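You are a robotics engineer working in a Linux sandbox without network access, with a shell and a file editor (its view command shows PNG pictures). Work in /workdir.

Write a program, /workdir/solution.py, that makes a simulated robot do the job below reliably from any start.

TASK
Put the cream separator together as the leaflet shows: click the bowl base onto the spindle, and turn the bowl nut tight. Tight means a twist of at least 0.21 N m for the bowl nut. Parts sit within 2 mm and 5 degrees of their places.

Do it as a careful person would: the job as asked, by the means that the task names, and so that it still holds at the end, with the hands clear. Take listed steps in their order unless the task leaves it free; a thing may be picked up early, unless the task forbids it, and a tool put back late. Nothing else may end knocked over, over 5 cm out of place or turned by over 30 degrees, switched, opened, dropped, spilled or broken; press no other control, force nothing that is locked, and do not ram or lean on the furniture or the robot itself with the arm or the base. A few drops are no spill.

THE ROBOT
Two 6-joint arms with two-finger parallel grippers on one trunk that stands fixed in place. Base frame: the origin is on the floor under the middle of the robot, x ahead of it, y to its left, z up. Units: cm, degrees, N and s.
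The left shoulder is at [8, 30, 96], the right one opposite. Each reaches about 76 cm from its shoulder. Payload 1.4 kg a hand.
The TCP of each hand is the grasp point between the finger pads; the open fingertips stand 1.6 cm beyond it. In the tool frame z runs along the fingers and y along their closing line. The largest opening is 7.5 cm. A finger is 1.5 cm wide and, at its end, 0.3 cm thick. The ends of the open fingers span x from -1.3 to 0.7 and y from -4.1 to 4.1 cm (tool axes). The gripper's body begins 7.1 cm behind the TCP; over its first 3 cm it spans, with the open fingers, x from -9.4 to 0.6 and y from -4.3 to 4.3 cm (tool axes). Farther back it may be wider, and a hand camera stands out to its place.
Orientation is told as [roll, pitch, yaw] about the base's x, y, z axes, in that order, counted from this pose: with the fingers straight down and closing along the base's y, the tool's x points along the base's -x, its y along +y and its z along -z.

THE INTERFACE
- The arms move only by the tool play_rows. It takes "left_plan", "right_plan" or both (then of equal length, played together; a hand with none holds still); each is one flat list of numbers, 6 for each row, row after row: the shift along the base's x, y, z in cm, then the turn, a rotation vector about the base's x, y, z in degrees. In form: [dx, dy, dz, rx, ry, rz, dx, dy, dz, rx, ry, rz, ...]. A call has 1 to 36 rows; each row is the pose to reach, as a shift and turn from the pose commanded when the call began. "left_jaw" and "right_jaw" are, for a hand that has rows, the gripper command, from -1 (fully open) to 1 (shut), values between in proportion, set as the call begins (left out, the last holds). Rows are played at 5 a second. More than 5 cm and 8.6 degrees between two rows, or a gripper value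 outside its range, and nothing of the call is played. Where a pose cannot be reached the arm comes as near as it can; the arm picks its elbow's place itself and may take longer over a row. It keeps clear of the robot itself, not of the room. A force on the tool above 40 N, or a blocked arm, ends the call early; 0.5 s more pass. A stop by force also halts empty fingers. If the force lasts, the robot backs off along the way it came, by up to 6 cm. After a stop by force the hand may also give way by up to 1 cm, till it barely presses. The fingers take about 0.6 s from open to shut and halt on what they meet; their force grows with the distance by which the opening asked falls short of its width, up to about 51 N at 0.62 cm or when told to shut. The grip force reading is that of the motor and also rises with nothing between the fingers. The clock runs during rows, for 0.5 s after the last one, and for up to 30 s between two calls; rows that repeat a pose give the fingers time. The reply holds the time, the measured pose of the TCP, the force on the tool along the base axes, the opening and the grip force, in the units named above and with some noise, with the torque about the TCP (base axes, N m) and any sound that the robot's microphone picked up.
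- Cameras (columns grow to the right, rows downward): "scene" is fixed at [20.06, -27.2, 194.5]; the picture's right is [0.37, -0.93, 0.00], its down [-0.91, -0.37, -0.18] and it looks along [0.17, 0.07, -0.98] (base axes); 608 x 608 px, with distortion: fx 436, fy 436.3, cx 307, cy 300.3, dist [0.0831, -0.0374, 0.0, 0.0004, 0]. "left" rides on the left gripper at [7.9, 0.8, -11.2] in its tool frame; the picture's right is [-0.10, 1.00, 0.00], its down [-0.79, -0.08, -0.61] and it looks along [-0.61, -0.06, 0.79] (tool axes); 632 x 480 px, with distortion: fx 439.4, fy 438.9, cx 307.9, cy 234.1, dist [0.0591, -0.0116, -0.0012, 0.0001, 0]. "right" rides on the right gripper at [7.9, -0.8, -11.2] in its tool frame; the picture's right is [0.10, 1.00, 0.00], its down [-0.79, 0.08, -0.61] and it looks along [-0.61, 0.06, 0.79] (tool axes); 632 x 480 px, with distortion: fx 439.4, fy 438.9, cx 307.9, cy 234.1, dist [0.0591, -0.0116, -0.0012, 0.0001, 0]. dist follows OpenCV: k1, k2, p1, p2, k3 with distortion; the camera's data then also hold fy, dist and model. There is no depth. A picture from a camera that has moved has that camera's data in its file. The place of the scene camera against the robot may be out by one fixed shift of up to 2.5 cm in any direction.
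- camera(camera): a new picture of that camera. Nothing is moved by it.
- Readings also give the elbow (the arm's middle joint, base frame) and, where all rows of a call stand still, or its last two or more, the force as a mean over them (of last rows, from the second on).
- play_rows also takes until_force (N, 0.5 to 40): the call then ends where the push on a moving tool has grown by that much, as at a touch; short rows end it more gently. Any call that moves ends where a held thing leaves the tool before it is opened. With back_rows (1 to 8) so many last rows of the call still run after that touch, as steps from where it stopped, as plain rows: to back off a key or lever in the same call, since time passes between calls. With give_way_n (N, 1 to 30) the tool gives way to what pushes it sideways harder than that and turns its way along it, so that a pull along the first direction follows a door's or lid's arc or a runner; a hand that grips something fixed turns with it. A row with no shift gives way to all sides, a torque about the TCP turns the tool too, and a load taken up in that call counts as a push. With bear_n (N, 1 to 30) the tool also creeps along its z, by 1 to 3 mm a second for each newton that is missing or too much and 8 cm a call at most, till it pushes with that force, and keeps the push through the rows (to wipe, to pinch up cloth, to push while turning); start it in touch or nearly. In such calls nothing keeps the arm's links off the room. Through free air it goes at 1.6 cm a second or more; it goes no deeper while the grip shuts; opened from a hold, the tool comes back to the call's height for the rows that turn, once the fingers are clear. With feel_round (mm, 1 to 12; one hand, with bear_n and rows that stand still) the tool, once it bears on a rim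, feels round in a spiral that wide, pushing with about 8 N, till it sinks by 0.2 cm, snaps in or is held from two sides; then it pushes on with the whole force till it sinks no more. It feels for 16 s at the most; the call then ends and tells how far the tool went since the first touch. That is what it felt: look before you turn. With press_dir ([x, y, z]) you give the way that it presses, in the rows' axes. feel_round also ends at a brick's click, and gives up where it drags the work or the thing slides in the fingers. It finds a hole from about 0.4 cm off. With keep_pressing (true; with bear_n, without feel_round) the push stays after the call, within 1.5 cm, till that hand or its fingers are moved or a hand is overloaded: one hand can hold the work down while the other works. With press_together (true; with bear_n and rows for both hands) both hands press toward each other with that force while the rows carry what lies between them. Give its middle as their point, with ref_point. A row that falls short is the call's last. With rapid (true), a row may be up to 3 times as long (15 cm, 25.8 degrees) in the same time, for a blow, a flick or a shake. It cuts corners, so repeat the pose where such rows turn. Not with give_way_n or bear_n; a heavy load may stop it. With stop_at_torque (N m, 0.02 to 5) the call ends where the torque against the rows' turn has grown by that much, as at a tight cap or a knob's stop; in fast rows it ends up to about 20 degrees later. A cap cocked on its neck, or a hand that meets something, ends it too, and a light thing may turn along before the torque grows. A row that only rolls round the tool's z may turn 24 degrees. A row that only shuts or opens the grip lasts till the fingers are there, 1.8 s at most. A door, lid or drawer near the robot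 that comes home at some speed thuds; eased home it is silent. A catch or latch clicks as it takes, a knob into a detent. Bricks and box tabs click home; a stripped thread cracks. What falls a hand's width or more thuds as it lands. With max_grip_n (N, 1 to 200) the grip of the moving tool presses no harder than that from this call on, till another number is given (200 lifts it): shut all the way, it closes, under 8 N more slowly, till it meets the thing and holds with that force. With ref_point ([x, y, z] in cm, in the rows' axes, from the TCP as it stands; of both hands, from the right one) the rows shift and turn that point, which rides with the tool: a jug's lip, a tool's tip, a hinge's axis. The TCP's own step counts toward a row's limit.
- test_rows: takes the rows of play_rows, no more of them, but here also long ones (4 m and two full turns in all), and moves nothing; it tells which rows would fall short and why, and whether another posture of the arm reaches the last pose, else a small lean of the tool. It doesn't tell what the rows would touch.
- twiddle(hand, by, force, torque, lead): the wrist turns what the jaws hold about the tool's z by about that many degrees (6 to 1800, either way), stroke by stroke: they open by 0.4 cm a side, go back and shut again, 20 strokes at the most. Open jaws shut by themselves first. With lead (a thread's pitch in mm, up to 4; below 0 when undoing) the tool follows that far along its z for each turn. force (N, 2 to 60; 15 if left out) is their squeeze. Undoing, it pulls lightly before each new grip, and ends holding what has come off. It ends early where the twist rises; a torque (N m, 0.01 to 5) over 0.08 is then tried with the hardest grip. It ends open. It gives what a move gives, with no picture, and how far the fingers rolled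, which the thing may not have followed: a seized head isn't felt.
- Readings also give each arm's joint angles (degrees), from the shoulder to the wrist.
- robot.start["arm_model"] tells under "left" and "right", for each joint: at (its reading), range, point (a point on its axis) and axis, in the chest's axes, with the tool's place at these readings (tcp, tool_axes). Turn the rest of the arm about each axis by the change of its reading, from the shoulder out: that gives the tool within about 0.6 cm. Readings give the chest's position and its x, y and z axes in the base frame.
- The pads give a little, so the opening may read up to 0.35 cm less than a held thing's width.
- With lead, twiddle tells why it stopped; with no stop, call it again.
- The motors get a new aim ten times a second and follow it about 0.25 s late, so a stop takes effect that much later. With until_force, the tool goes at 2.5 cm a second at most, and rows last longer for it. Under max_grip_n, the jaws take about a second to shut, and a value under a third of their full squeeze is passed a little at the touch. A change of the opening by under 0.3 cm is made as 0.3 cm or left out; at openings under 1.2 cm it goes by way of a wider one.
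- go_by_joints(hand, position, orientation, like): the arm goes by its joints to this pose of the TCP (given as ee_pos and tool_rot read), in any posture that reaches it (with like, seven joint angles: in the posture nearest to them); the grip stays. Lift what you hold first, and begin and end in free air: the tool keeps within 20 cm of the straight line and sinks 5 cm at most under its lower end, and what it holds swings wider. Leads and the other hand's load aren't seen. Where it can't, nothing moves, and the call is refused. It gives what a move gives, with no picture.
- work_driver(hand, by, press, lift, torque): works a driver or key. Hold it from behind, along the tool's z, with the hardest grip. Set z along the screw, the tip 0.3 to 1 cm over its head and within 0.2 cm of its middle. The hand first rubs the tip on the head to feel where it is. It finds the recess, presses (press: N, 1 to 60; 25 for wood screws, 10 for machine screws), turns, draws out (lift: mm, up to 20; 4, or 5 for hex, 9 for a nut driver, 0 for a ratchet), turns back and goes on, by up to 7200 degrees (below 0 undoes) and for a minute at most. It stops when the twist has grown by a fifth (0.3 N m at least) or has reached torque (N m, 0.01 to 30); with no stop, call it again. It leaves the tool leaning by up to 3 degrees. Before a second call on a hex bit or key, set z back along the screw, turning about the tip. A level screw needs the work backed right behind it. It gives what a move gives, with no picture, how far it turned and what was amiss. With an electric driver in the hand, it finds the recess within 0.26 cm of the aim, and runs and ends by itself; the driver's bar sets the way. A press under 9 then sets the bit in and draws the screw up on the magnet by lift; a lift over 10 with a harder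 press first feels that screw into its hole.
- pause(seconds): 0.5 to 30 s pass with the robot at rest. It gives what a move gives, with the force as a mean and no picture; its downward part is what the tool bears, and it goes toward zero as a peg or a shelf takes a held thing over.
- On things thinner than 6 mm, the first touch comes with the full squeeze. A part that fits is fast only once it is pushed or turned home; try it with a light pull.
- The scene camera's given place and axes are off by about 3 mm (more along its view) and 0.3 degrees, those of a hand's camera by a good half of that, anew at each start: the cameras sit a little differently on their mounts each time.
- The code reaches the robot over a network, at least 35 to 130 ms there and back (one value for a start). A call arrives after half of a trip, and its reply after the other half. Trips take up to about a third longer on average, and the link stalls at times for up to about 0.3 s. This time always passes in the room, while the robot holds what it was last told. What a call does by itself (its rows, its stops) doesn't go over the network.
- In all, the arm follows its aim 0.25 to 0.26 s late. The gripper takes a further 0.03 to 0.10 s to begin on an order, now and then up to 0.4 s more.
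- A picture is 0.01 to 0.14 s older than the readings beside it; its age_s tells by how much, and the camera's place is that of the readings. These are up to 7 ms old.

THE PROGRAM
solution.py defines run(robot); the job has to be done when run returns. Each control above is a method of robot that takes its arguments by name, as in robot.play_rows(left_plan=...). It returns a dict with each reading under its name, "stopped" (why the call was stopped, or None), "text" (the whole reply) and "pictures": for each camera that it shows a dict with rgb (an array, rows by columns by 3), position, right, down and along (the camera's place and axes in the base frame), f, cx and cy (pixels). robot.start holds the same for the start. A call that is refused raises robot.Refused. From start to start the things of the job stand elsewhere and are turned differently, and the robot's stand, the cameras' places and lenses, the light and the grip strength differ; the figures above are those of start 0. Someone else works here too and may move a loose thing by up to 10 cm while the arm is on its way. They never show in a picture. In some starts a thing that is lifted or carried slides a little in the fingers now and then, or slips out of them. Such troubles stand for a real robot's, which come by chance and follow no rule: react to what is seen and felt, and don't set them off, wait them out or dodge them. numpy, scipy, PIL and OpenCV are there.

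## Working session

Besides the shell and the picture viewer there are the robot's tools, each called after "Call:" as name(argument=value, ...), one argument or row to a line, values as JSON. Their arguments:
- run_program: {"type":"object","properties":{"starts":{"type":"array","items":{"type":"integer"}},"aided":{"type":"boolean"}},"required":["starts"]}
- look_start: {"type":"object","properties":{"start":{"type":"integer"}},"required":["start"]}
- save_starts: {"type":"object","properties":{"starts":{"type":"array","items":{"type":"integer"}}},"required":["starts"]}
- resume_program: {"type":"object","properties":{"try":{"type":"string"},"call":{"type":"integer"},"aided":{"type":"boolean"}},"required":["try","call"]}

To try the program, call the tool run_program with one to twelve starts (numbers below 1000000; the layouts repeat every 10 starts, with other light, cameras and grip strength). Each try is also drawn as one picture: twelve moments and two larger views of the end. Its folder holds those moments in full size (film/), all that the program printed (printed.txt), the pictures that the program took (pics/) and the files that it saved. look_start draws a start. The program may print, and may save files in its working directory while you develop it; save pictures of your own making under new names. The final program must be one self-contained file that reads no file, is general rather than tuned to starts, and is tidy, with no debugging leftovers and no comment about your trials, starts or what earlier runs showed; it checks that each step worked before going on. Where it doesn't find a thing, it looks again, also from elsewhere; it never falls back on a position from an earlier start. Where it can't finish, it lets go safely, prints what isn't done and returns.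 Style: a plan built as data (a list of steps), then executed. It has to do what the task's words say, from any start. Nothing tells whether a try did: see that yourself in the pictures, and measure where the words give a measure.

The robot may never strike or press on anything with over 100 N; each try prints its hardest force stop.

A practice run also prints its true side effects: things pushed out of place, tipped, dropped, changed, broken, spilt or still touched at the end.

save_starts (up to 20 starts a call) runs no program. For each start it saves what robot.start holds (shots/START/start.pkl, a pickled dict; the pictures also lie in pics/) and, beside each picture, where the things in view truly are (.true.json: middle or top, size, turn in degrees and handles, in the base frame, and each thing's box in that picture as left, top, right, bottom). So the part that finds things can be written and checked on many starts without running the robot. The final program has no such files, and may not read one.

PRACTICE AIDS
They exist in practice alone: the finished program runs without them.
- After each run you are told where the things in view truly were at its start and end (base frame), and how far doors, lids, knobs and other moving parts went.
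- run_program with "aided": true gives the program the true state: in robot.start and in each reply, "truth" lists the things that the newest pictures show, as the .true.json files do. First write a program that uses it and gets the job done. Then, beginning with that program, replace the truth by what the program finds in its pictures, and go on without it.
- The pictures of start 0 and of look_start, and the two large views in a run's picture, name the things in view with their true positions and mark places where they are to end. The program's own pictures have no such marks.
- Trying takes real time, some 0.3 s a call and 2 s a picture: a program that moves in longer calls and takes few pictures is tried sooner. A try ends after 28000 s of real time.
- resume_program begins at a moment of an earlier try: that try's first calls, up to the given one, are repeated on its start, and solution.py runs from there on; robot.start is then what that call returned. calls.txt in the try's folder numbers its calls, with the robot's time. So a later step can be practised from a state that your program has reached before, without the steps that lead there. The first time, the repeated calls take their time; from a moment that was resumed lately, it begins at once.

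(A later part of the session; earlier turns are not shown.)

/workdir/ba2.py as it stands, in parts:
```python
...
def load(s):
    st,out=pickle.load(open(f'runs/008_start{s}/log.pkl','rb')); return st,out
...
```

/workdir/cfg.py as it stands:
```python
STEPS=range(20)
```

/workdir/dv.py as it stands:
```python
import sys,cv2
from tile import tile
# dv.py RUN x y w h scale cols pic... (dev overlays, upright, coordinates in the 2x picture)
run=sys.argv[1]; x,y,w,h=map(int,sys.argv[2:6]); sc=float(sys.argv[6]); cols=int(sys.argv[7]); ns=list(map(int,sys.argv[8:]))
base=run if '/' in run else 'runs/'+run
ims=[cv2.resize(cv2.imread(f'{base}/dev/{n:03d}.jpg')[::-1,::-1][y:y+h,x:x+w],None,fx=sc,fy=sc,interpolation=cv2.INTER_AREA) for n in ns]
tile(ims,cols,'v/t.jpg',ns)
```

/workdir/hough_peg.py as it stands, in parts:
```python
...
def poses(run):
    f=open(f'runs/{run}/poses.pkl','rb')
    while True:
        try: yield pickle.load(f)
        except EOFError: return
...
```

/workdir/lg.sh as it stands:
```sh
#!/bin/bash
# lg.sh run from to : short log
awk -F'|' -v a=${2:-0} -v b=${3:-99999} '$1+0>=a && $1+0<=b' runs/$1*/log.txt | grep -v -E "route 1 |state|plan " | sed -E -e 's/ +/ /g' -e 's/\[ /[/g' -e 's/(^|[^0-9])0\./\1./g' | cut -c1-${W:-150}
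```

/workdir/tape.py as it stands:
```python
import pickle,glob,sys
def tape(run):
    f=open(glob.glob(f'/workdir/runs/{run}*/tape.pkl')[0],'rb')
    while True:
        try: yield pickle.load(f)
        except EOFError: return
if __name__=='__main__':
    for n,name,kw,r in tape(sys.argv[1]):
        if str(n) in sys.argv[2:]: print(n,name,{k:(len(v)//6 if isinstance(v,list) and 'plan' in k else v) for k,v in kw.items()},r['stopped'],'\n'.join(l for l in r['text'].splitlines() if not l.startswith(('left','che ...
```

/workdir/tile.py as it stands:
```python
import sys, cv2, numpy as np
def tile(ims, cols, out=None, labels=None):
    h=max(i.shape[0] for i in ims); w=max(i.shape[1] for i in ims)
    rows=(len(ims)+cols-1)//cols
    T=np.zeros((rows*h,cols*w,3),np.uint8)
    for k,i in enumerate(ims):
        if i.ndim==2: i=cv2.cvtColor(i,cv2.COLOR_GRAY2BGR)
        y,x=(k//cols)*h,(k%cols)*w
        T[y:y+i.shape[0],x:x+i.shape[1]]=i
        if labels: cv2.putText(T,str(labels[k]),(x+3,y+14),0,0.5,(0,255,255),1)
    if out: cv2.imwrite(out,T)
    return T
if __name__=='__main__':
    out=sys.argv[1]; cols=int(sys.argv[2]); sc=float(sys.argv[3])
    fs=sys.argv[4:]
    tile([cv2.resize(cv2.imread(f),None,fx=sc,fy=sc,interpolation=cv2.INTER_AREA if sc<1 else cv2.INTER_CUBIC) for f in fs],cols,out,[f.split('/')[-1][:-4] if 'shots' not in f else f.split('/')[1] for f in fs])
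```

```bash
cd /workdir; for r in 80 81 82 84 85 87 88; do echo == $r; tail -n 12 runs/026_start$r/log.txt | grep -v "settle\|state\|route" | sed -E -e 's/ +/ /g' -e 's/\[ /[/g' -e 's/(^|[^0-9])0\./\1./g' | cut -c1-150 | tail -n 5; done; cat mock.py | head -80
```

```text
== 80
710|p174 press 19 [-.09 -.13 -.09] .51 [-2.2, .7, .2]
712|p174 press 25 [-.05 .07 -.07] .66 [-3.0, -.1, .6]
716|p175 look right jump [-.06 .03 .01 . -.01 .03] stop84 tank49 cham84
716|p175 left [-.02 .06 -.05] .91 [-.02 .04 -.01 -.29 -.74 -. ]
716|p175 TRUTH stopper est [.04 .11 99.36] | guard est [-.04 .01 84.53] true [48.5 -33. 84.5] t0 | cream est [.09 -. 90.03] true [48.6 -32.89 90. ] t0
== 81
733|p185 press 19 [-.19 -.12 -. ] .21 [.1, .5, -.9]
735|p185 press 25 [-.18 -.05 -. ] .2 [-.2, .2, -1.0]
739|p186 look right jump [-.01 .02 .05 .02 -.05 .02] stop89 tank60
739|p186 left [-.01 -. -.04] .88 [-.01 . -.1 -.12 .68 -. ]
739|p186 TRUTH stopper est [.06 .05 99.26] true [58.4 -12.9 99.4] t0 | guard est [-.1 -.05 84.54] true [58.5 -13. 84.5] t0 | float est [-.04 -. 93.74]
== 82
822|p202 press 19 [-.05 .07 .01] .3 [.4, -.2, .0]
824|p202 press 25 [-.05 .15 -. ] .48 [-.8, -1.1, -1.8]
828|p203 look right jump [-.01 -.05 .04 . -.06 -.05] tank48 stop85 cham91
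828|p203 left [-.03 .04 -.11] .87 [-.02 .03 -.07 .1 -.74 . ]
828|p203 TRUTH stopper est [-. -.02 99.3 ] | guard est [-.04 -. 84.55] true [58.5 -13. 84.5] t0 | cream est [-.03 . 90.05] true [58.5 -12.99 90. ] t0 
== 84
792|p189 press 19 [-.23 .01 .55] .11 [-.3, -.7, -.3]
794|p189 press 25 [-.23 .18 .04] .21 [1.6, .4, -.9]
798|p190 look right jump [-.01 .01 .05 .01 -.06 .01] stop87 tank59 cham77
798|p190 left [-.02 -. -.09] .89 [-.01 .01 -.11 .05 .14 . ]
798|p190 TRUTH stopper est [.04 -.05 99.25] | guard est [-. -.08 84.53] true [58.5 -13.1 84.5] t0 | float est [. -.03 93.73] true [58.4 -13. 93.8] t0 
== 85
723|p174 press 25 [.37 .02 -.1 ] .55 [-1.6, -.3, 2.5]
727|p174 again .43 .64
727|p175 look right jump [-.23 -.2 .1 . -.18 -.08] stop77 skim12 cham88 tank61
727|p175 left [-.01 -.01 .12] .77 [-. -.02 .01 -.61 1.12 . ]
727|p175 TRUTH stopper est [.14 -.01 99.37] | guard est [.03 .05 84.52] true [58.5 -13. 84.5] t0 | cream est [.1 -.02 90.01] true [58.66 -13.03 90. ] 
== 87
1004|p249 press 19 [-.1 -.01 .03] .23 [1.6, .5, .1]
1006|p249 press 25 [-.06 -.27 .01] .6 [-.5, .8, -2.3]
1010|p250 look right jump [-.01 .02 .04 .02 -.04 .02] stop88 tank47 cham75
1010|p250 left [-.02 . -.12] .89 [-. -.01 -.13 -.23 -.12 . ]
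1010|p250 TRUTH stopper est [.04 .05 99.24] true [58.4 -12.9 99.4] t1 | guard est [-.06 -.07 84.57] true [58.5 -13.1 84.5] t0 | cream est [.01 .04 90.
== 88
698|p173 press 25 [.15 -.11 -.09] .73 [-1.6, -.6, 2.4]
702|p173 again .5 .55
702|p174 look right jump [-.02 -.01 . -. .03 . ] stop89 cham66 tank42
702|p174 left [-.02 .02 .08] .9 [-.01 .03 . -.28 .89 . ]
702|p174 TRUTH stopper est [.13 .06 99.37] | cream est [.07 -.08 90. ] true [58.63 -13.01 90. ] t0 yaw -120.5/-120.0 | guard est [-. -.03 84.55] true 
import pickle,time,sys,copy,os
import main
from main import *
main.LAG[:]=0; main.PLAY[:]=0
DEV['pics']=False; main.dev_picture=lambda *a:None; main.dev_state=lambda *a,**k:None
class Refused(Exception): pass
class Mock:
    Refused=Refused
    def __init__(s,st,scene):
        s.start=st; s.scene=scene; s.r=dict(st); s.t=0; s.job=None
        s.ch={h:Chain(st,h) for h in HANDS}; s.q={h:s.ch[h].home for h in HANDS}
        s.cmd={h:frame(Rotation.from_euler("xyz",st[h+"_tool_rot"],degrees=True).as_matrix()@FINGERS_DOWN,st[h+"_ee_pos"]) for h in HANDS}
    def play_rows(s,**k):
        DEV['calls']+=1
        h='left' if 'left_plan' in k else 'right'; rows=np.array(k[h+'_plan']).reshape(-1,6)
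        assert len(rows)<=36
        P=nudged(s.cmd[h],rows); d=step_between(np.concatenate([s.cmd[h][None],P[:-1]]),P)
        if length(d[:,:3]).max()>5 or length(d[:,3:]).max()>8.6: raise Refused('row %s'%d.round(1))
        s.cmd[h]=P[-1]; s.t+=len(rows)/5+.7
        r=s.r=dict(s.r); r['text']='heard: snap'; r['stopped']=None
        r[h+'_ee_pos']=P[-1][:3,3].tolist(); r[h+'_tool_rot']=Rotation.from_matrix(P[-1][:3,:3]@FINGERS_DOWN).as_euler('xyz',degrees=True).tolist()
        if h+'_jaw' in k: r[h+'_gripper_width']=max((1-k[h+'_jaw'])/2*7.5, GRIPS[DEV['kind']].width if k[h+'_jaw']==1 else 0)
        if 'stop_at_torque' in k:
            nut=s.job.world.standing('bowl nut')
            if nut:
                s.job.world.belief.mean[nut[0].cells[2]]=max(nut[0].place[2]-.3,90.7); r[h+'_torque']=[0,0,.4*(nut[0].place[2]<90.75)]
        return r
    def camera(s,camera):
        DEV['calls']+=1; s.t+=1
        return {'pictures':{camera:s.scene if camera=='scene' else s.start['pictures'][camera]}}
def study(self,picture,camera,trust=1,rough=True): return {t:.8 for t in self.outlines(picture,self.standing())}, .8
World.study=study; Arm.find_fingers=lambda *a:None
Picture.measure=lambda self,shape,guess,*a:(guess,.8)
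_fa=facing
main.facing=lambda p,s,pl,about=0,span=180: _fa(p,s,pl) if span==180 else about
def spot(self,picture,part,centre,shares): part.standing=True; shares[part]=.8
World.spot=spot
_let=Job.let_go
def let_go(self,leg):
    part=leg.arm.load; _let(self,leg)
    if part.kind=='cone disc': self.world.belief.mean[part.cells[2]]=leg.site.place[2]
    if part.kind=='bowl seal': self.world.belief.mean[part.cells[2]]=leg.site.place[2]+.6
Job.let_go=let_go
_ins=Job.inspect
def inspect(self,arm,part,site):
    ok=_ins(self,arm,part,site)
    if part.kind=='bowl seal' and part.miss[2]>.3: part.miss[3]=8
    return ok
Job.inspect=inspect
for s in map(int,sys.argv[1:]):
    os.makedirs(f'v/m{s}',exist_ok=True); DEV.update(dir=f'v/m{s}',file=None,calls=0)
    st,out=pickle.load(open(f'runs/010_start{s}/log.pkl','rb'))
    R=Mock(st,out[0][2]['pictures']['scene']); job=R.job=Job(R); t0=time.time()
    tr={x['name']:np.array(x['centre']) for x in out[0][2]['truth']}
    _so=share_out
    def so(wanted,hits):
        G=_so(wanted,hits); off=np.append(np.median([tr[k][:2]-pl[:2] for k,pl in G if k in tr and k not in('cone disc','skim spout','cream spout','drive unit')],0),0)
        job.world.belief.mean[job.world.scene.cells[:3]]=off; so.off=off
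        return G
    main.share_out=so
    _en=World.enter
    def study0(self,picture,camera,trust=1,rough=True):
        if not rough:
            for t in self.things: self.belief.mean[t.cells[:3]]+=so.off
        return study(self,picture,camera)
    World.study=study0
    job.survey()
    for step in [PLAN[i] for i in eval(os.environ.get('STEPS','range(20)'))]:
        DEV['kind']=step.kind
        try: job.fit(step)
        except Trouble as e: print(s,'FAILED',step.kind,e)
    job.park(*job.world.arms)
    print(s,'cpu',round(time.time()-t0),'sim',round(R.t),'calls',DEV['calls'],flush=True)
```

```bash
cd /workdir; head -c 900 runs/026_start86/calls.txt; echo; cat build.py; cat devrun.py; W=170 ./lg.sh 026_start86 498 512 | grep -v settle
```

```text
1 3.5 s play_rows
2 8.1 s play_rows
3 8.3 s camera
4 32.5 s play_rows
5 32.6 s camera
6 35.4 s play_rows
7 35.4 s camera
8 39.0 s play_rows
9 39.1 s camera
10 42.1 s play_rows
11 42.2 s camera
12 45.0 s play_rows
13 45.1 s camera
14 52.0 s play_rows
15 58.0 s play_rows
16 58.1 s camera
17 61.3 s play_rows
18 61.4 s camera
19 64.5 s play_rows
20 64.6 s camera
21 67.7 s play_rows
22 67.8 s camera
23 70.5 s play_rows
24 70.6 s camera
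25 73.2 s play_rows
26 75.8 s play_rows
27 78.0 s play_rows
28 78.1 s camera
29 81.3 s play_rows
30 81.4 s camera
31 85.3 s play_rows
32 89.1 s play_rows
33 90.5 s play_rows
34 94.1 s play_rows
35 94.2 s camera
36 98.0 s play_rows
37 100.3 s play_rows
38 102.9 s play_rows
39 103.0 s camera
40 106.3 s play_rows
41 108.9 s play_rows
42 109.0 s camera
43 111.4 s play_rows
44 111.5 s camera
45 115.7 s play_rows
46 120.5 s play_rows
47 122.5 s play_rows
48 126.1 s p
import glob,re,sys
src=''.join(open(f).read() for f in sorted(glob.glob('/workdir/src/*.py'))).rstrip()+'\n'
open('/workdir/main.py','w').write(src+open('/workdir/devpre.py').read())
if 'dev' in sys.argv: open('/workdir/solution.py','w').write(src+open('/workdir/devpre.py').read()+open('/workdir/devrun.py').read())
if 'final' in sys.argv: open('/workdir/solution.py','w').write(''.join(l for l in src.splitlines(True) if not l.rstrip().endswith('# DEV')))
class DevRobot:
    def __init__(self, robot):
        self.r, self.start, self.Refused = robot, robot.start, robot.Refused
        self.tape = open("tape.pkl", "wb")
    def __getattr__(self, name):
        def call(**kw):
            DEV["calls"] += 1
            r = getattr(self.r, name)(**kw)
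            DEV["t"] = r.get("time_s", DEV["t"])
            if r.get("truth"): DEV["truth"] = {t["name"]: t for t in r["truth"]}
            if r.get("stopped"): log("   STOPPED", r["stopped"])
            heard = [l for l in r["text"].splitlines() if any(w in l.lower() for w in ("sound", "heard", "click", "thud", "crack"))]
            if heard: log("   HEARD", heard)
            pickle.dump((DEV["calls"], name, kw, r), self.tape); self.tape.flush()
            return r
        return call
def run(robot):
    resumed = robot.start.get("time_s", 0) > 1
    robot = DEV["robot"] = DevRobot(robot); t = time.time()
    cfg = {}; exec(open("/workdir/cfg.py").read(), globals(), cfg)
    globals().update(cfg.get("SET", {}))
    try:
        first = 0
        if resumed:
            s = dev_load(*cfg["RESUME"]); job, first = s["job"], s["step"]
            if "resume" in cfg:
                first = cfg["resume"](robot, job, s)
        else:
            job = Job(robot); job.survey()
        for i in [i for i in cfg.get("STEPS", range(20)) if i >= first]:
            DEV["step"] = i; dev_state(job); job.fit(PLAN[i])
        job.park(*job.world.arms); dev_state(job); print("all done")
    except Exception:
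        log(traceback.format_exc()); print(traceback.format_exc()[-200:])
    print("real", round(time.time() - t), "cpu", round(time.process_time()), "calls", DEV["calls"], "pics", DEV["n"])
501|p126 look right jump [.02 -.09 .01 .02 -.03 -.11] seal88 guar83 crea71 base51 hood50 unit56
501|p126 aim 0 .05
502|p126 trim [.11 -.02 .01] err [-.16 -.09 .05 .28 -.16 -.13]
504|p126 shut [.06 -.09 -.07] .29 52.3
506|p126 again .5 .6
506|p127 look right jump [-.06 .1 -.09 -.03 -.02 -.03] seal91 base41 hood43 unit58
506|p127 load .71 moved [1.96 .16 -.83 -.98 23.77 1.15] tilt 25.27 opening .15
507|p127 STOPPED stopped in row 11 (right hand): the held thing left the tool; the commanded pose is now the measured one
507|p127 HEARD ['heard: thud']
507|p127 []
507|p127 TROUBLE stopped in row 11 (right hand): the held thing left the tool; the commanded pose is now the measured one 
507|p127 FIND bowl guard [50.32 -19.9 92.1 ] True
509|p127 again .45 .49
509|p127 spot cream spout [77.24 -23.18 73.99] False 0
509|p128 look right jump [.01 -.01 .03 -.05 .02 -.09] crea17 tank67 skim54 unit52
509|p128 spot bowl guard [50.32 -19.9 92.1 ] False 0
511|p128 FIND bowl guard [46.21 -75. 74. ] True
```

```bash
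cd /workdir; cat devpre.py; cat yaws.py; cat t_chan3.py
```

```text
# ---------------------------------------------------------------- DEV
import pickle, time, os, traceback
np.set_printoptions(precision=2, suppress=True, linewidth=220)
DEV = {"n": 0, "file": None, "pics": True, "t": 0, "calls": 0, "dir": "."}
def log(*a):
    if DEV["file"] is None:
        DEV["file"] = open(DEV["dir"] + "/log.txt", "w")
    print("%d|p%d" % (DEV["calls"], DEV["n"]), *[round(float(x), 2) if isinstance(x, (float, np.floating)) else x for x in a], file=DEV["file"], flush=True)
def dev_shares(shares):
    return " ".join("%s%d" % (t.kind.split()[0 if "spout" in t.kind or "top" == t.kind[:3] else -1][:4], s * 100) for t, s in shares.items())
def dev_picture(world, picture, extra=()):
    DEV["n"] += 1
    with open(DEV["dir"] + "/poses.pkl", "ab") as f:
        pickle.dump((DEV["calls"], DEV["n"], picture.pose, picture.free[::2, ::2].tobytes() if 0 else None, [(t.kind, t.pose, t.fitted) for t in world.standing()],
                     [(a.side, a.pose(), a.opening, a.load and a.load.kind, a.hold) for a in world.arms]), f)
    if not DEV["pics"]:
        return
    im = cv2.resize(np.ascontiguousarray(picture.rgb[..., ::-1]), None, fx=2, fy=2, interpolation=cv2.INTER_CUBIC)
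    def dots(points, colour):
        for x, y in picture.project(points) * 2 + .5:
            cv2.circle(im, (int(x * 8), int(y * 8)), 6, colour, -1, cv2.LINE_AA, 3)
    for thing, outline in world.outlines(picture, world.standing()).items():
        dots(placed(outline, thing.pose)[:, 0], (0, 255, 0))
    held = [(a.load.shape, a.pose() @ a.hold) for a in world.arms if a.load]
    for shape, pose in held + list(extra):
        dots(placed(picture.outline(shape, pose, []), pose)[:, 0], (255, 0, 255))
    os.makedirs(DEV["dir"] + "/dev", exist_ok=True)
    cv2.imwrite(DEV["dir"] + "/dev/%03d.jpg" % DEV["n"], im, [cv2.IMWRITE_JPEG_QUALITY, 80])
class DevPickler(pickle.Pickler):
    def persistent_id(self, o):
        if o is DEV.get("robot"): return "robot"
        if isinstance(o, type) and globals().get(o.__name__) is o: return "class:" + o.__name__
        if isinstance(o, Shape): return "shape:" + [k for k, v in SHAPES.items() if v is o][0]
class DevUnpickler(pickle.Unpickler):
    def persistent_load(self, p):
        return DEV.get("robot") if p == "robot" else globals()[p[6:]] if p[:6] == "class:" else SHAPES[p[6:]]
def dev_state(job, **more):
    os.makedirs(DEV["dir"] + "/state", exist_ok=True)
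    with open(DEV["dir"] + "/state/%04d.pkl" % DEV["calls"], "wb") as f:
        DevPickler(f, 2).dump(dict(job=job, n=DEV["n"], step=DEV.get("step"), **more))
    log("   state", DEV["calls"])
def dev_load(run, call):
    import glob
    s = DevUnpickler(open(glob.glob("/workdir/runs/%s*/state/%04d.pkl" % (run, call))[0], "rb")).load()
    DEV["calls"], DEV["n"], DEV["step"] = call, s["n"], s["step"]
    for a in s["job"].world.arms: a.__dict__.pop("strain", None)
    return s
def dev_truth(world, part, pose):
    T = DEV.get("truth") or {}
    out = []
    below = [(t.kind, t.pose) for t in world.standing() if t.fitted and t is not part and t.kind in ("bowl guard", "skim spout", "cream spout", "float chamber", "milk float", "milk tank")]
    for kind, p in [(part.kind, pose)] + below[-6:]:
        e = carry(p, UP * SHAPES[kind].height / 2) - np.append(world.drive.place[:2], 0)
        name = kind.split()[0 if "spout" in kind else -1]
        if kind in T and kind != "cone disc":
            t = T[kind]; c = np.array(t["centre"], float); yaw = float(t["yaw"])
            c[:2] -= {"skim spout": 2.715, "cream spout": 2.065}.get(kind, 0) * np.array([math.cos(math.radians(yaw)), math.sin(math.radians(yaw))])
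            out.append("%s est %s true %s t%s%s" % (name, np.round(e, 2), np.round(c, 2), t["tilt"], " yaw %.1f/%.1f" % (bearing(p[:, 0]) - world.drive.yaw, yaw) if "spout" in kind else ""))
        else:
            out.append("%s est %s" % (name, np.round(e, 2)))
    if T: log("   TRUTH", " | ".join(out))
import sys,re,glob
for d in sorted(sum([glob.glob(f'runs/{a}*/log.txt') for a in sys.argv[1:]],[])):
    out={'skim':[], 'cream':[]}; last=''; sh=''
    for l in open(d):
        m=re.search(r'LEG (skim|cream) spout (\w+) (\d+) (\S+)',l)
        if m: out[m[1]].append('|%s%s/%s'%(m[2][0],m[3],m[4]))
        m=re.match(r'\S+\s+(aim|brink|lowered|left)\b(.*)',l)
        if m:
            last=m[1][:2]; k=re.search(r'\] ([\d.]+) \[',m[2]); sh='(%s)'%k[1][1:] if m[1]=='left' and k else ''
            if m[1]=='left': pn=l.split()[0].split('|')[1]; sh+=pn
        m=re.search(r'TRUTH (skim|cream) est.*?yaw (\S+)/(\S+)',l)
        if m and last in('lo','le'):
            e=(float(m[2])-float(m[3])+180)%360-180; out[m[1]].append('%s%s %+.1f@%s'%(last,sh,e,m[3][:-2]))
    print(d[5:16],' '.join(out['skim']),'\n               ',' '.join(out['cream']))
from t_load import *
import os
S=[]
for d in sorted(glob.glob('runs/026*')+glob.glob('runs/025_start7[01256789]')):
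    run=d[5:]; T={}; calls={}
    for n,name,kw,r in tape(run):
        if r.get('truth'): T.update({t['name']:t for t in r['truth']})
        if name=='camera': calls[n]={k:T.get(k) for k in ('skim spout','cream spout')}
    L=open(d+'/log.txt').read().splitlines(); want={}
    for a,b in zip(L,L[1:]):
        m=re.search(r'^(\d+)\|p(\d+)\s+TRUTH (skim|cream) est',b)
        if m and ' left [' in a: want[int(m[2])]=(m[3]+' spout',int(m[1]))
    for num,pic,things,tool,opening,load,hold,job in pics(run):
        if num in want:
            k,n=want[num]; dy=[bearing(q[:,0]) for kk,q,f in things if kk=='drive unit'][0]; p=[p for a,p,f in things if a==k][0]
            S.append((run[-2:],k,pic,upright(p[:3,3],calls[n][k]['yaw']+dy),[(SHAPES[a],b) for a,b,_ in things if a!=k]))
def chan(end,half,wall,low,top,colour):
    return [Block((5.3, end), s, (low, top), colour) for s in ((-half, wall - half), (half - wall, half))]+[Block((5.3, end), (-half, half), (low+.01, low+wall), colour, False)]
for k,end,cands in (('skim spout',10.9,[(1.15,.22,.47,1.68),(1.05,.14,.6,1.72),(1.03,.1,.6,1.72),(1.05,.1,.58,1.72),(1.05,.14,.55,1.72),(1.08,.16,.6,1.72),(1.0,.1,.6,1.7)]),('cream spout',9.6,[(.72,.22,.47,1.75),(.74,.14,.6,1.72),(.72,.1,.6,1.72),(.78,.14,.6,1.72),(.8,.14,.6,1.75),(.76,.1,.6,1.75),(.7,.14,.6,1.72)])):
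  for c in cands:
    sh=Shape(SHAPES[k].colour,SHAPES[k].corners,chan(end,*c,SHAPES[k].colour)); E=[]; Q=[]
    for run,kk,pic,pose,others in S:
        if kk!=k: continue
        y0=bearing(pose[:,0])
        for off in (0,1):
            yaw=facing(pic,sh,pose[:3,3],y0+off,30)
            p,s=pic.measure(sh,upright(pose[:3,3],yaw),others,pose[:3,3],SITTING)
            E.append(wrap(bearing(p[:,0])-y0)); Q.append(s)
    print(k,c,'n',len(E),'mean %.2f sd %.2f max %.1f share %.2f'%(np.mean(E),np.std(E),np.abs(E).max(),np.mean(Q)),flush=True)
```

```bash
cd /workdir; cat > t_dy.py <<'E'
import pickle,glob,sys,numpy as np,math
for d in sorted(sum([glob.glob(f'runs/{a}*') for a in sys.argv[1:]],[])):
    f=open(d+'/poses.pkl','rb'); Y=[]
    while True:
        try: r=pickle.load(f)
        except EOFError: break
        p=[q for k,q,_ in r[4] if k=='drive unit']
        if p: Y.append(math.degrees(math.atan2(p[0][1,0],p[0][0,0])))
    print(d[-2:],np.round([Y[i] for i in (0,10,20,50,100,len(Y)-1) if i<len(Y)],1))
E
python3 t_dy.py 026 025; python3 yaws.py 026; python3 - <<'E'
import json,glob
for s in range(0,20,3):
    t=json.load(open(f'/workdir/shots/{s}/pics/000_scene.true.json'))
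    t=t if isinstance(t,list) else t.get('things',t)
    print(s,[ (x['centre'],x['yaw']) for x in t if 'drive' in x['name'] or 'crank' in x['name']])
E
```

```text
70 [-0.   0.1 -0.  -0.1 -0.1 -0.1]
71 [-0.1  0.1  0.1  0.  -0.1 -0.1]
72 [ 1.5  0.1  0.1 -0.  -0.1  0.2]
73 [1.7 0.5 0.5 0.4 0.2]
74 [1.9 0.5 0.6 0.5 0.4 0.4]
75 [1.7 0.5 0.5 0.4 0.3 0.4]
76 [ 1.8 -0.2 -0.2 -0.2 -0.2 -0.2]
77 [-0.  -0.7 -0.7 -0.7 -0.7 -0.7]
78 [-0.   0.8  0.9  0.9  1.   1.1]
79 [ 0.  -0.1 -0.1 -0.1 -0.1 -0.1]
80 [-1.7 -0.1 -0.1 -0.1 -0.1 -0.1]
81 [ 0.  -0.5 -0.5 -0.5 -0.4 -0.4]
82 [1.6 1.  0.9 0.8 0.7 0.6]
83 [-1.8 -2.8 -2.8 -2.7 -2.7 -2.2]
84 [1.7 1.  1.  0.9 0.8 0.8]
85 [-1.8 -2.2 -2.  -2.  -1.9 -1.7]
86 [1.5 0.8 0.8 0.8 0.7 0.6]
87 [-1.8 -0.3 -0.3 -0.3 -0.3 -0.2]
88 [ 1.6 -1.  -1.  -1.  -1.  -0.9]
89 [ 0.1 -0.8  3.4  3.3  3.2  3. ]
026_start80 |r40/1 |r35/-1 lo -0.4@120 le(.7)p141 +1.3@120 
                |r40/-1 lo -0.9@-119 le(.8)p149 +0.5@-119
026_start81 |r45/1 lo +0.5@60 |r40/1 lo +0.9@119 le(.67)p134 +0.1@119 
                |r45/1 lo -0.2@-120 le(.67)p142 -1.6@-120
026_start82 |l45/-1 lo +0.6@59 |r40/1 lo -0.6@120 le(.64)p162 +0.0@120 
                |r45/1 lo -0.9@-119 le(.72)p170 -1.4@-119
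026_start83 |r50/1 lo +4.1@116 le(.68)p146 +2.7@116 
                |r40/1 lo +0.9@-121 le(.75)p156 +1.9@-121
026_start84 |l45/1 lo -1.7@90 |r35/-1 lo -1.9@122 le(.62)p146 +0.0@122 
                |r45/1 lo -0.9@-119 le(.63)p157 -3.6@-119
026_start85 |r45/-1 lo +2.0@118 le(.66)p126 +3.0@118 
                |r40/-1 lo +1.7@-90 |r40/-1 lo +1.0@-121 le(.83)p142 +1.0@-121
026_start86  
                
026_start87 |r45/1 lo +0.2@60 |r40/-1 lo -0.2@120 le(.65)p171 -0.3@120 
                |r45/1 lo -1.2@-119 le(.7)p179 -0.5@-120
026_start88 |r50/1 lo +1.8@118 le(.64)p136 +1.0@118 
                |r50/1 lo -0.7@-120 le(.65)p143 +1.5@-120
026_start89 |r45/1 lo -1.0@58 |r40/-1 lo -0.2@120 le(.64)p152 -3.4@120 |r40/-1 lo -3.6@124 le(.61)p159 -2.0@124 
                
0 []
3 []
6 []
9 []
12 []
15 []
18 []
```

```bash
cd /workdir; python3 - <<'E'
import json,glob
f=glob.glob('/workdir/shots/3/pics/*scene*true*')[0]
t=json.load(open(f)); print(type(t), list(t)[:5] if isinstance(t,dict) else [x['name'] for x in t])
E
grep -n "unit" runs/026_start89/log.txt | cut -c1-200 | head -20; cat t_load.py | head -40
```

```text
<class 'dict'> ['time_s', 'things']
4:5|p2   look left jump [-0.26 -0.64  0.36 -0.21  0.53 -0.12] top84 disc86 peg63 tank70 disc84 peg59 disc89 peg57 disc86 peg59 disc63 peg73 disc53 peg72 disc75 peg84 skim56 unit32
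6:7|p3   look left jump [-0.23  0.19 -0.24  0.57  0.46  0.04] top83 crea62 tank71 disc71 skim70 unit31
10:11|p5   look left jump [ 0.15  0.23 -0.01  0.19 -0.13  0.05] guar92 dist81 top91 crea66 tank76 skim69 cham68 unit36
12:13|p6   look left jump [ 0.02  0.06  0.03  0.14 -0.08 -0.07] dist75 top88 disc82 peg73 disc77 peg79 disc75 disc67 disc61 peg69 seal63 stan56 skim67 unit38
15:16|p7   look right jump [-0.11 -0.96 -0.22 -0.64  1.41 -3.63] dist70 top82 disc63 disc71 disc65 peg50 disc59 disc64 peg54 unit18
19:18|p8   look right jump [-0.11  0.53 -0.08  0.45  0.52  0.06] top74 crea74 disc80 peg69 tank54 disc94 disc63 peg72 disc67 peg66 disc78 skim66 unit29
21:20|p9   look right jump [-0.    0.11 -0.01  0.19 -0.12 -0.1 ] guar95 dist55 top60 base77 crea67 hold87 seal78 skim64 cham56 unit40
56:24|p11 drive unit [ 57.93 -12.93  73.98] -0.76 False
57:24|p11 FIND drive unit [ 57.93 -12.93  73.98] True
60:26|p12   spot drive unit [ 57.9  -12.94  73.98] [ 57.97 -13.31  74.  ] 0.67
61:27|p13   look right jump [0.01 0.01 0.01 0.   0.01 0.02] guar89 dist66 top80 crea72 tank86 skim74 unit65
67:31|p14   look right jump [ 0.16  0.1   0.02 -0.05  0.08  0.22] guar87 base69 crea75 hold80 skim84 cham66 unit67
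72:36|p15   look right jump [-0.1  -0.14 -0.05 -0.    0.16 -0.09] guar81 hold77 skim59 cham63 unit60
77:40|p16   look right jump [-0.05  0.1  -0.08 -0.07  0.1   0.22] crea73 skim72 unit56
83:44|p17   look right jump [ 0.03 -0.08  0.   -0.02  0.01 -0.07] crea75 skim71 unit55
89:48|p18   look right jump [-0.02  0.04 -0.03 -0.02  0.04  0.04] crea75 skim73 unit57
93:50|p19   look right jump [ 0.01  0.07  0.08  0.   -0.07  0.04] crea67 skim71 unit50
126:73|p25   look right jump [-0.    0.07  0.06 -0.05 -0.01  0.01] base75 tank64 skim74 unit72
132:76|p26   look right jump [-0.04  0.13 -0.01  0.01  0.    0.11] base78 tank66 skim77 unit74
136:79|p27   look right jump [ 0.02 -0.11 -0.06  0.03  0.05 -0.1 ] base57 crea77 tank55 seal51 skim67 unit54
import sys,glob,pickle,re,main
from main import *
from tape import tape
main.log=lambda *a:None
def pics(run):
    d=glob.glob(f'runs/{run}*')[0]; P=[]; f=open(d+'/poses.pkl','rb')
    while True:
        try: P.append(pickle.load(f))
        except EOFError: break
    P={p[0]:p for p in P}
    st=sorted(glob.glob(d+'/state/*.pkl'))[0]; job=DevUnpickler(open(st,'rb')).load()['job']
    for n,name,kw,r in tape(run):
        if name=='camera' and n in P and kw['camera']!='scene':
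            _,num,pose,_,things,arms=P[n]; arm=[a for a in job.world.arms if a.side==kw['camera']][0]
            _,tool,opening,load,hold=[a for a in arms if a[0]==arm.side][0]
            pic=Picture(r['pictures'][arm.side]); pic.pose=arm.mount
            for finger in carry(arm.fingers, finger_points(opening, FINGER_SECTIONS[:, 0], 2)):
                for pair in zip(finger, finger[1:]): pic.cover(np.vstack(pair), 3)
            pic.cover(carry(arm.fingers, np.array([[FINGER_BACK, y, z] for y in (-7, 7) for z in (-6.0, -9.5)])), 4)
            pic.pose=pose
            yield num,pic,things,tool,opening,load,hold,job
class O: pass
def draw(pic,shape,pose,label):
    im=cv2.resize(np.ascontiguousarray(pic.rgb[...,::-1]),None,fx=2,fy=2,interpolation=cv2.INTER_CUBIC)
    for x,y in pic.project(placed(pic.outline(shape,pose,[]),pose)[:,0])*2+.5: cv2.circle(im,(int(x*8),int(y*8)),8,(255,0,255),-1,cv2.LINE_AA,3)
    c=np.clip(pic.project(carry(pose,UP*.5))*2,[200,150],[1060,810]).astype(int); im=im[c[1]-150:c[1]+150,c[0]-200:c[0]+200].copy()
    cv2.putText(im,label,(3,16),0,.55,(0,255,255),1); return cv2.resize(im,None,fx=.7,fy=.7,interpolation=cv2.INTER_AREA)
def sheet(ims,cols=5):
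    ims+= [ims[0]*0]*(-len(ims)%cols); cv2.imwrite('v/t.jpg',np.vstack([np.hstack(ims[i:i+cols]) for i in range(0,len(ims),cols)]))
if __name__=='__main__':
  ims=[]
  for run in sys.argv[1:]:
    last=None; out=[]
    for num,pic,things,tool,opening,load,hold,job in pics(run):
        if load!='cone disc': last=None; continue
        a=O(); a.load=O(); a.load.kind=load; a.load.shape=SHAPES[load]; a.pose=lambda:tool; a.hold=hold if last is None else last; a.opening=opening
        j=O(); j.world=O(); j.world.bodies=lambda *x:[(SHAPES[k],p) for k,p,_ in things]
        rec=[]; main.log=lambda *x:rec.append(x); h0=a.hold
        try: Job.see_load(j,a,pic)
        except Trouble: pass
```

```bash
cd /workdir; python3 - <<'E'
import json,glob
for s in range(0,10):
    f=glob.glob(f'/workdir/shots/{s}/pics/*scene*true*')[0]
    t=json.load(open(f))['things']; print(s,[(x['name'],x['centre'],x['yaw']) for x in t if 'unit' in x['name'] or 'crank' in x['name']])
E
python3 dv.py 026_start89 0 0 1264 960 0.6 2 13 14 25 26
```

```text
0 []
1 []
2 []
3 []
4 []
5 []
6 []
7 []
8 []
9 []
```

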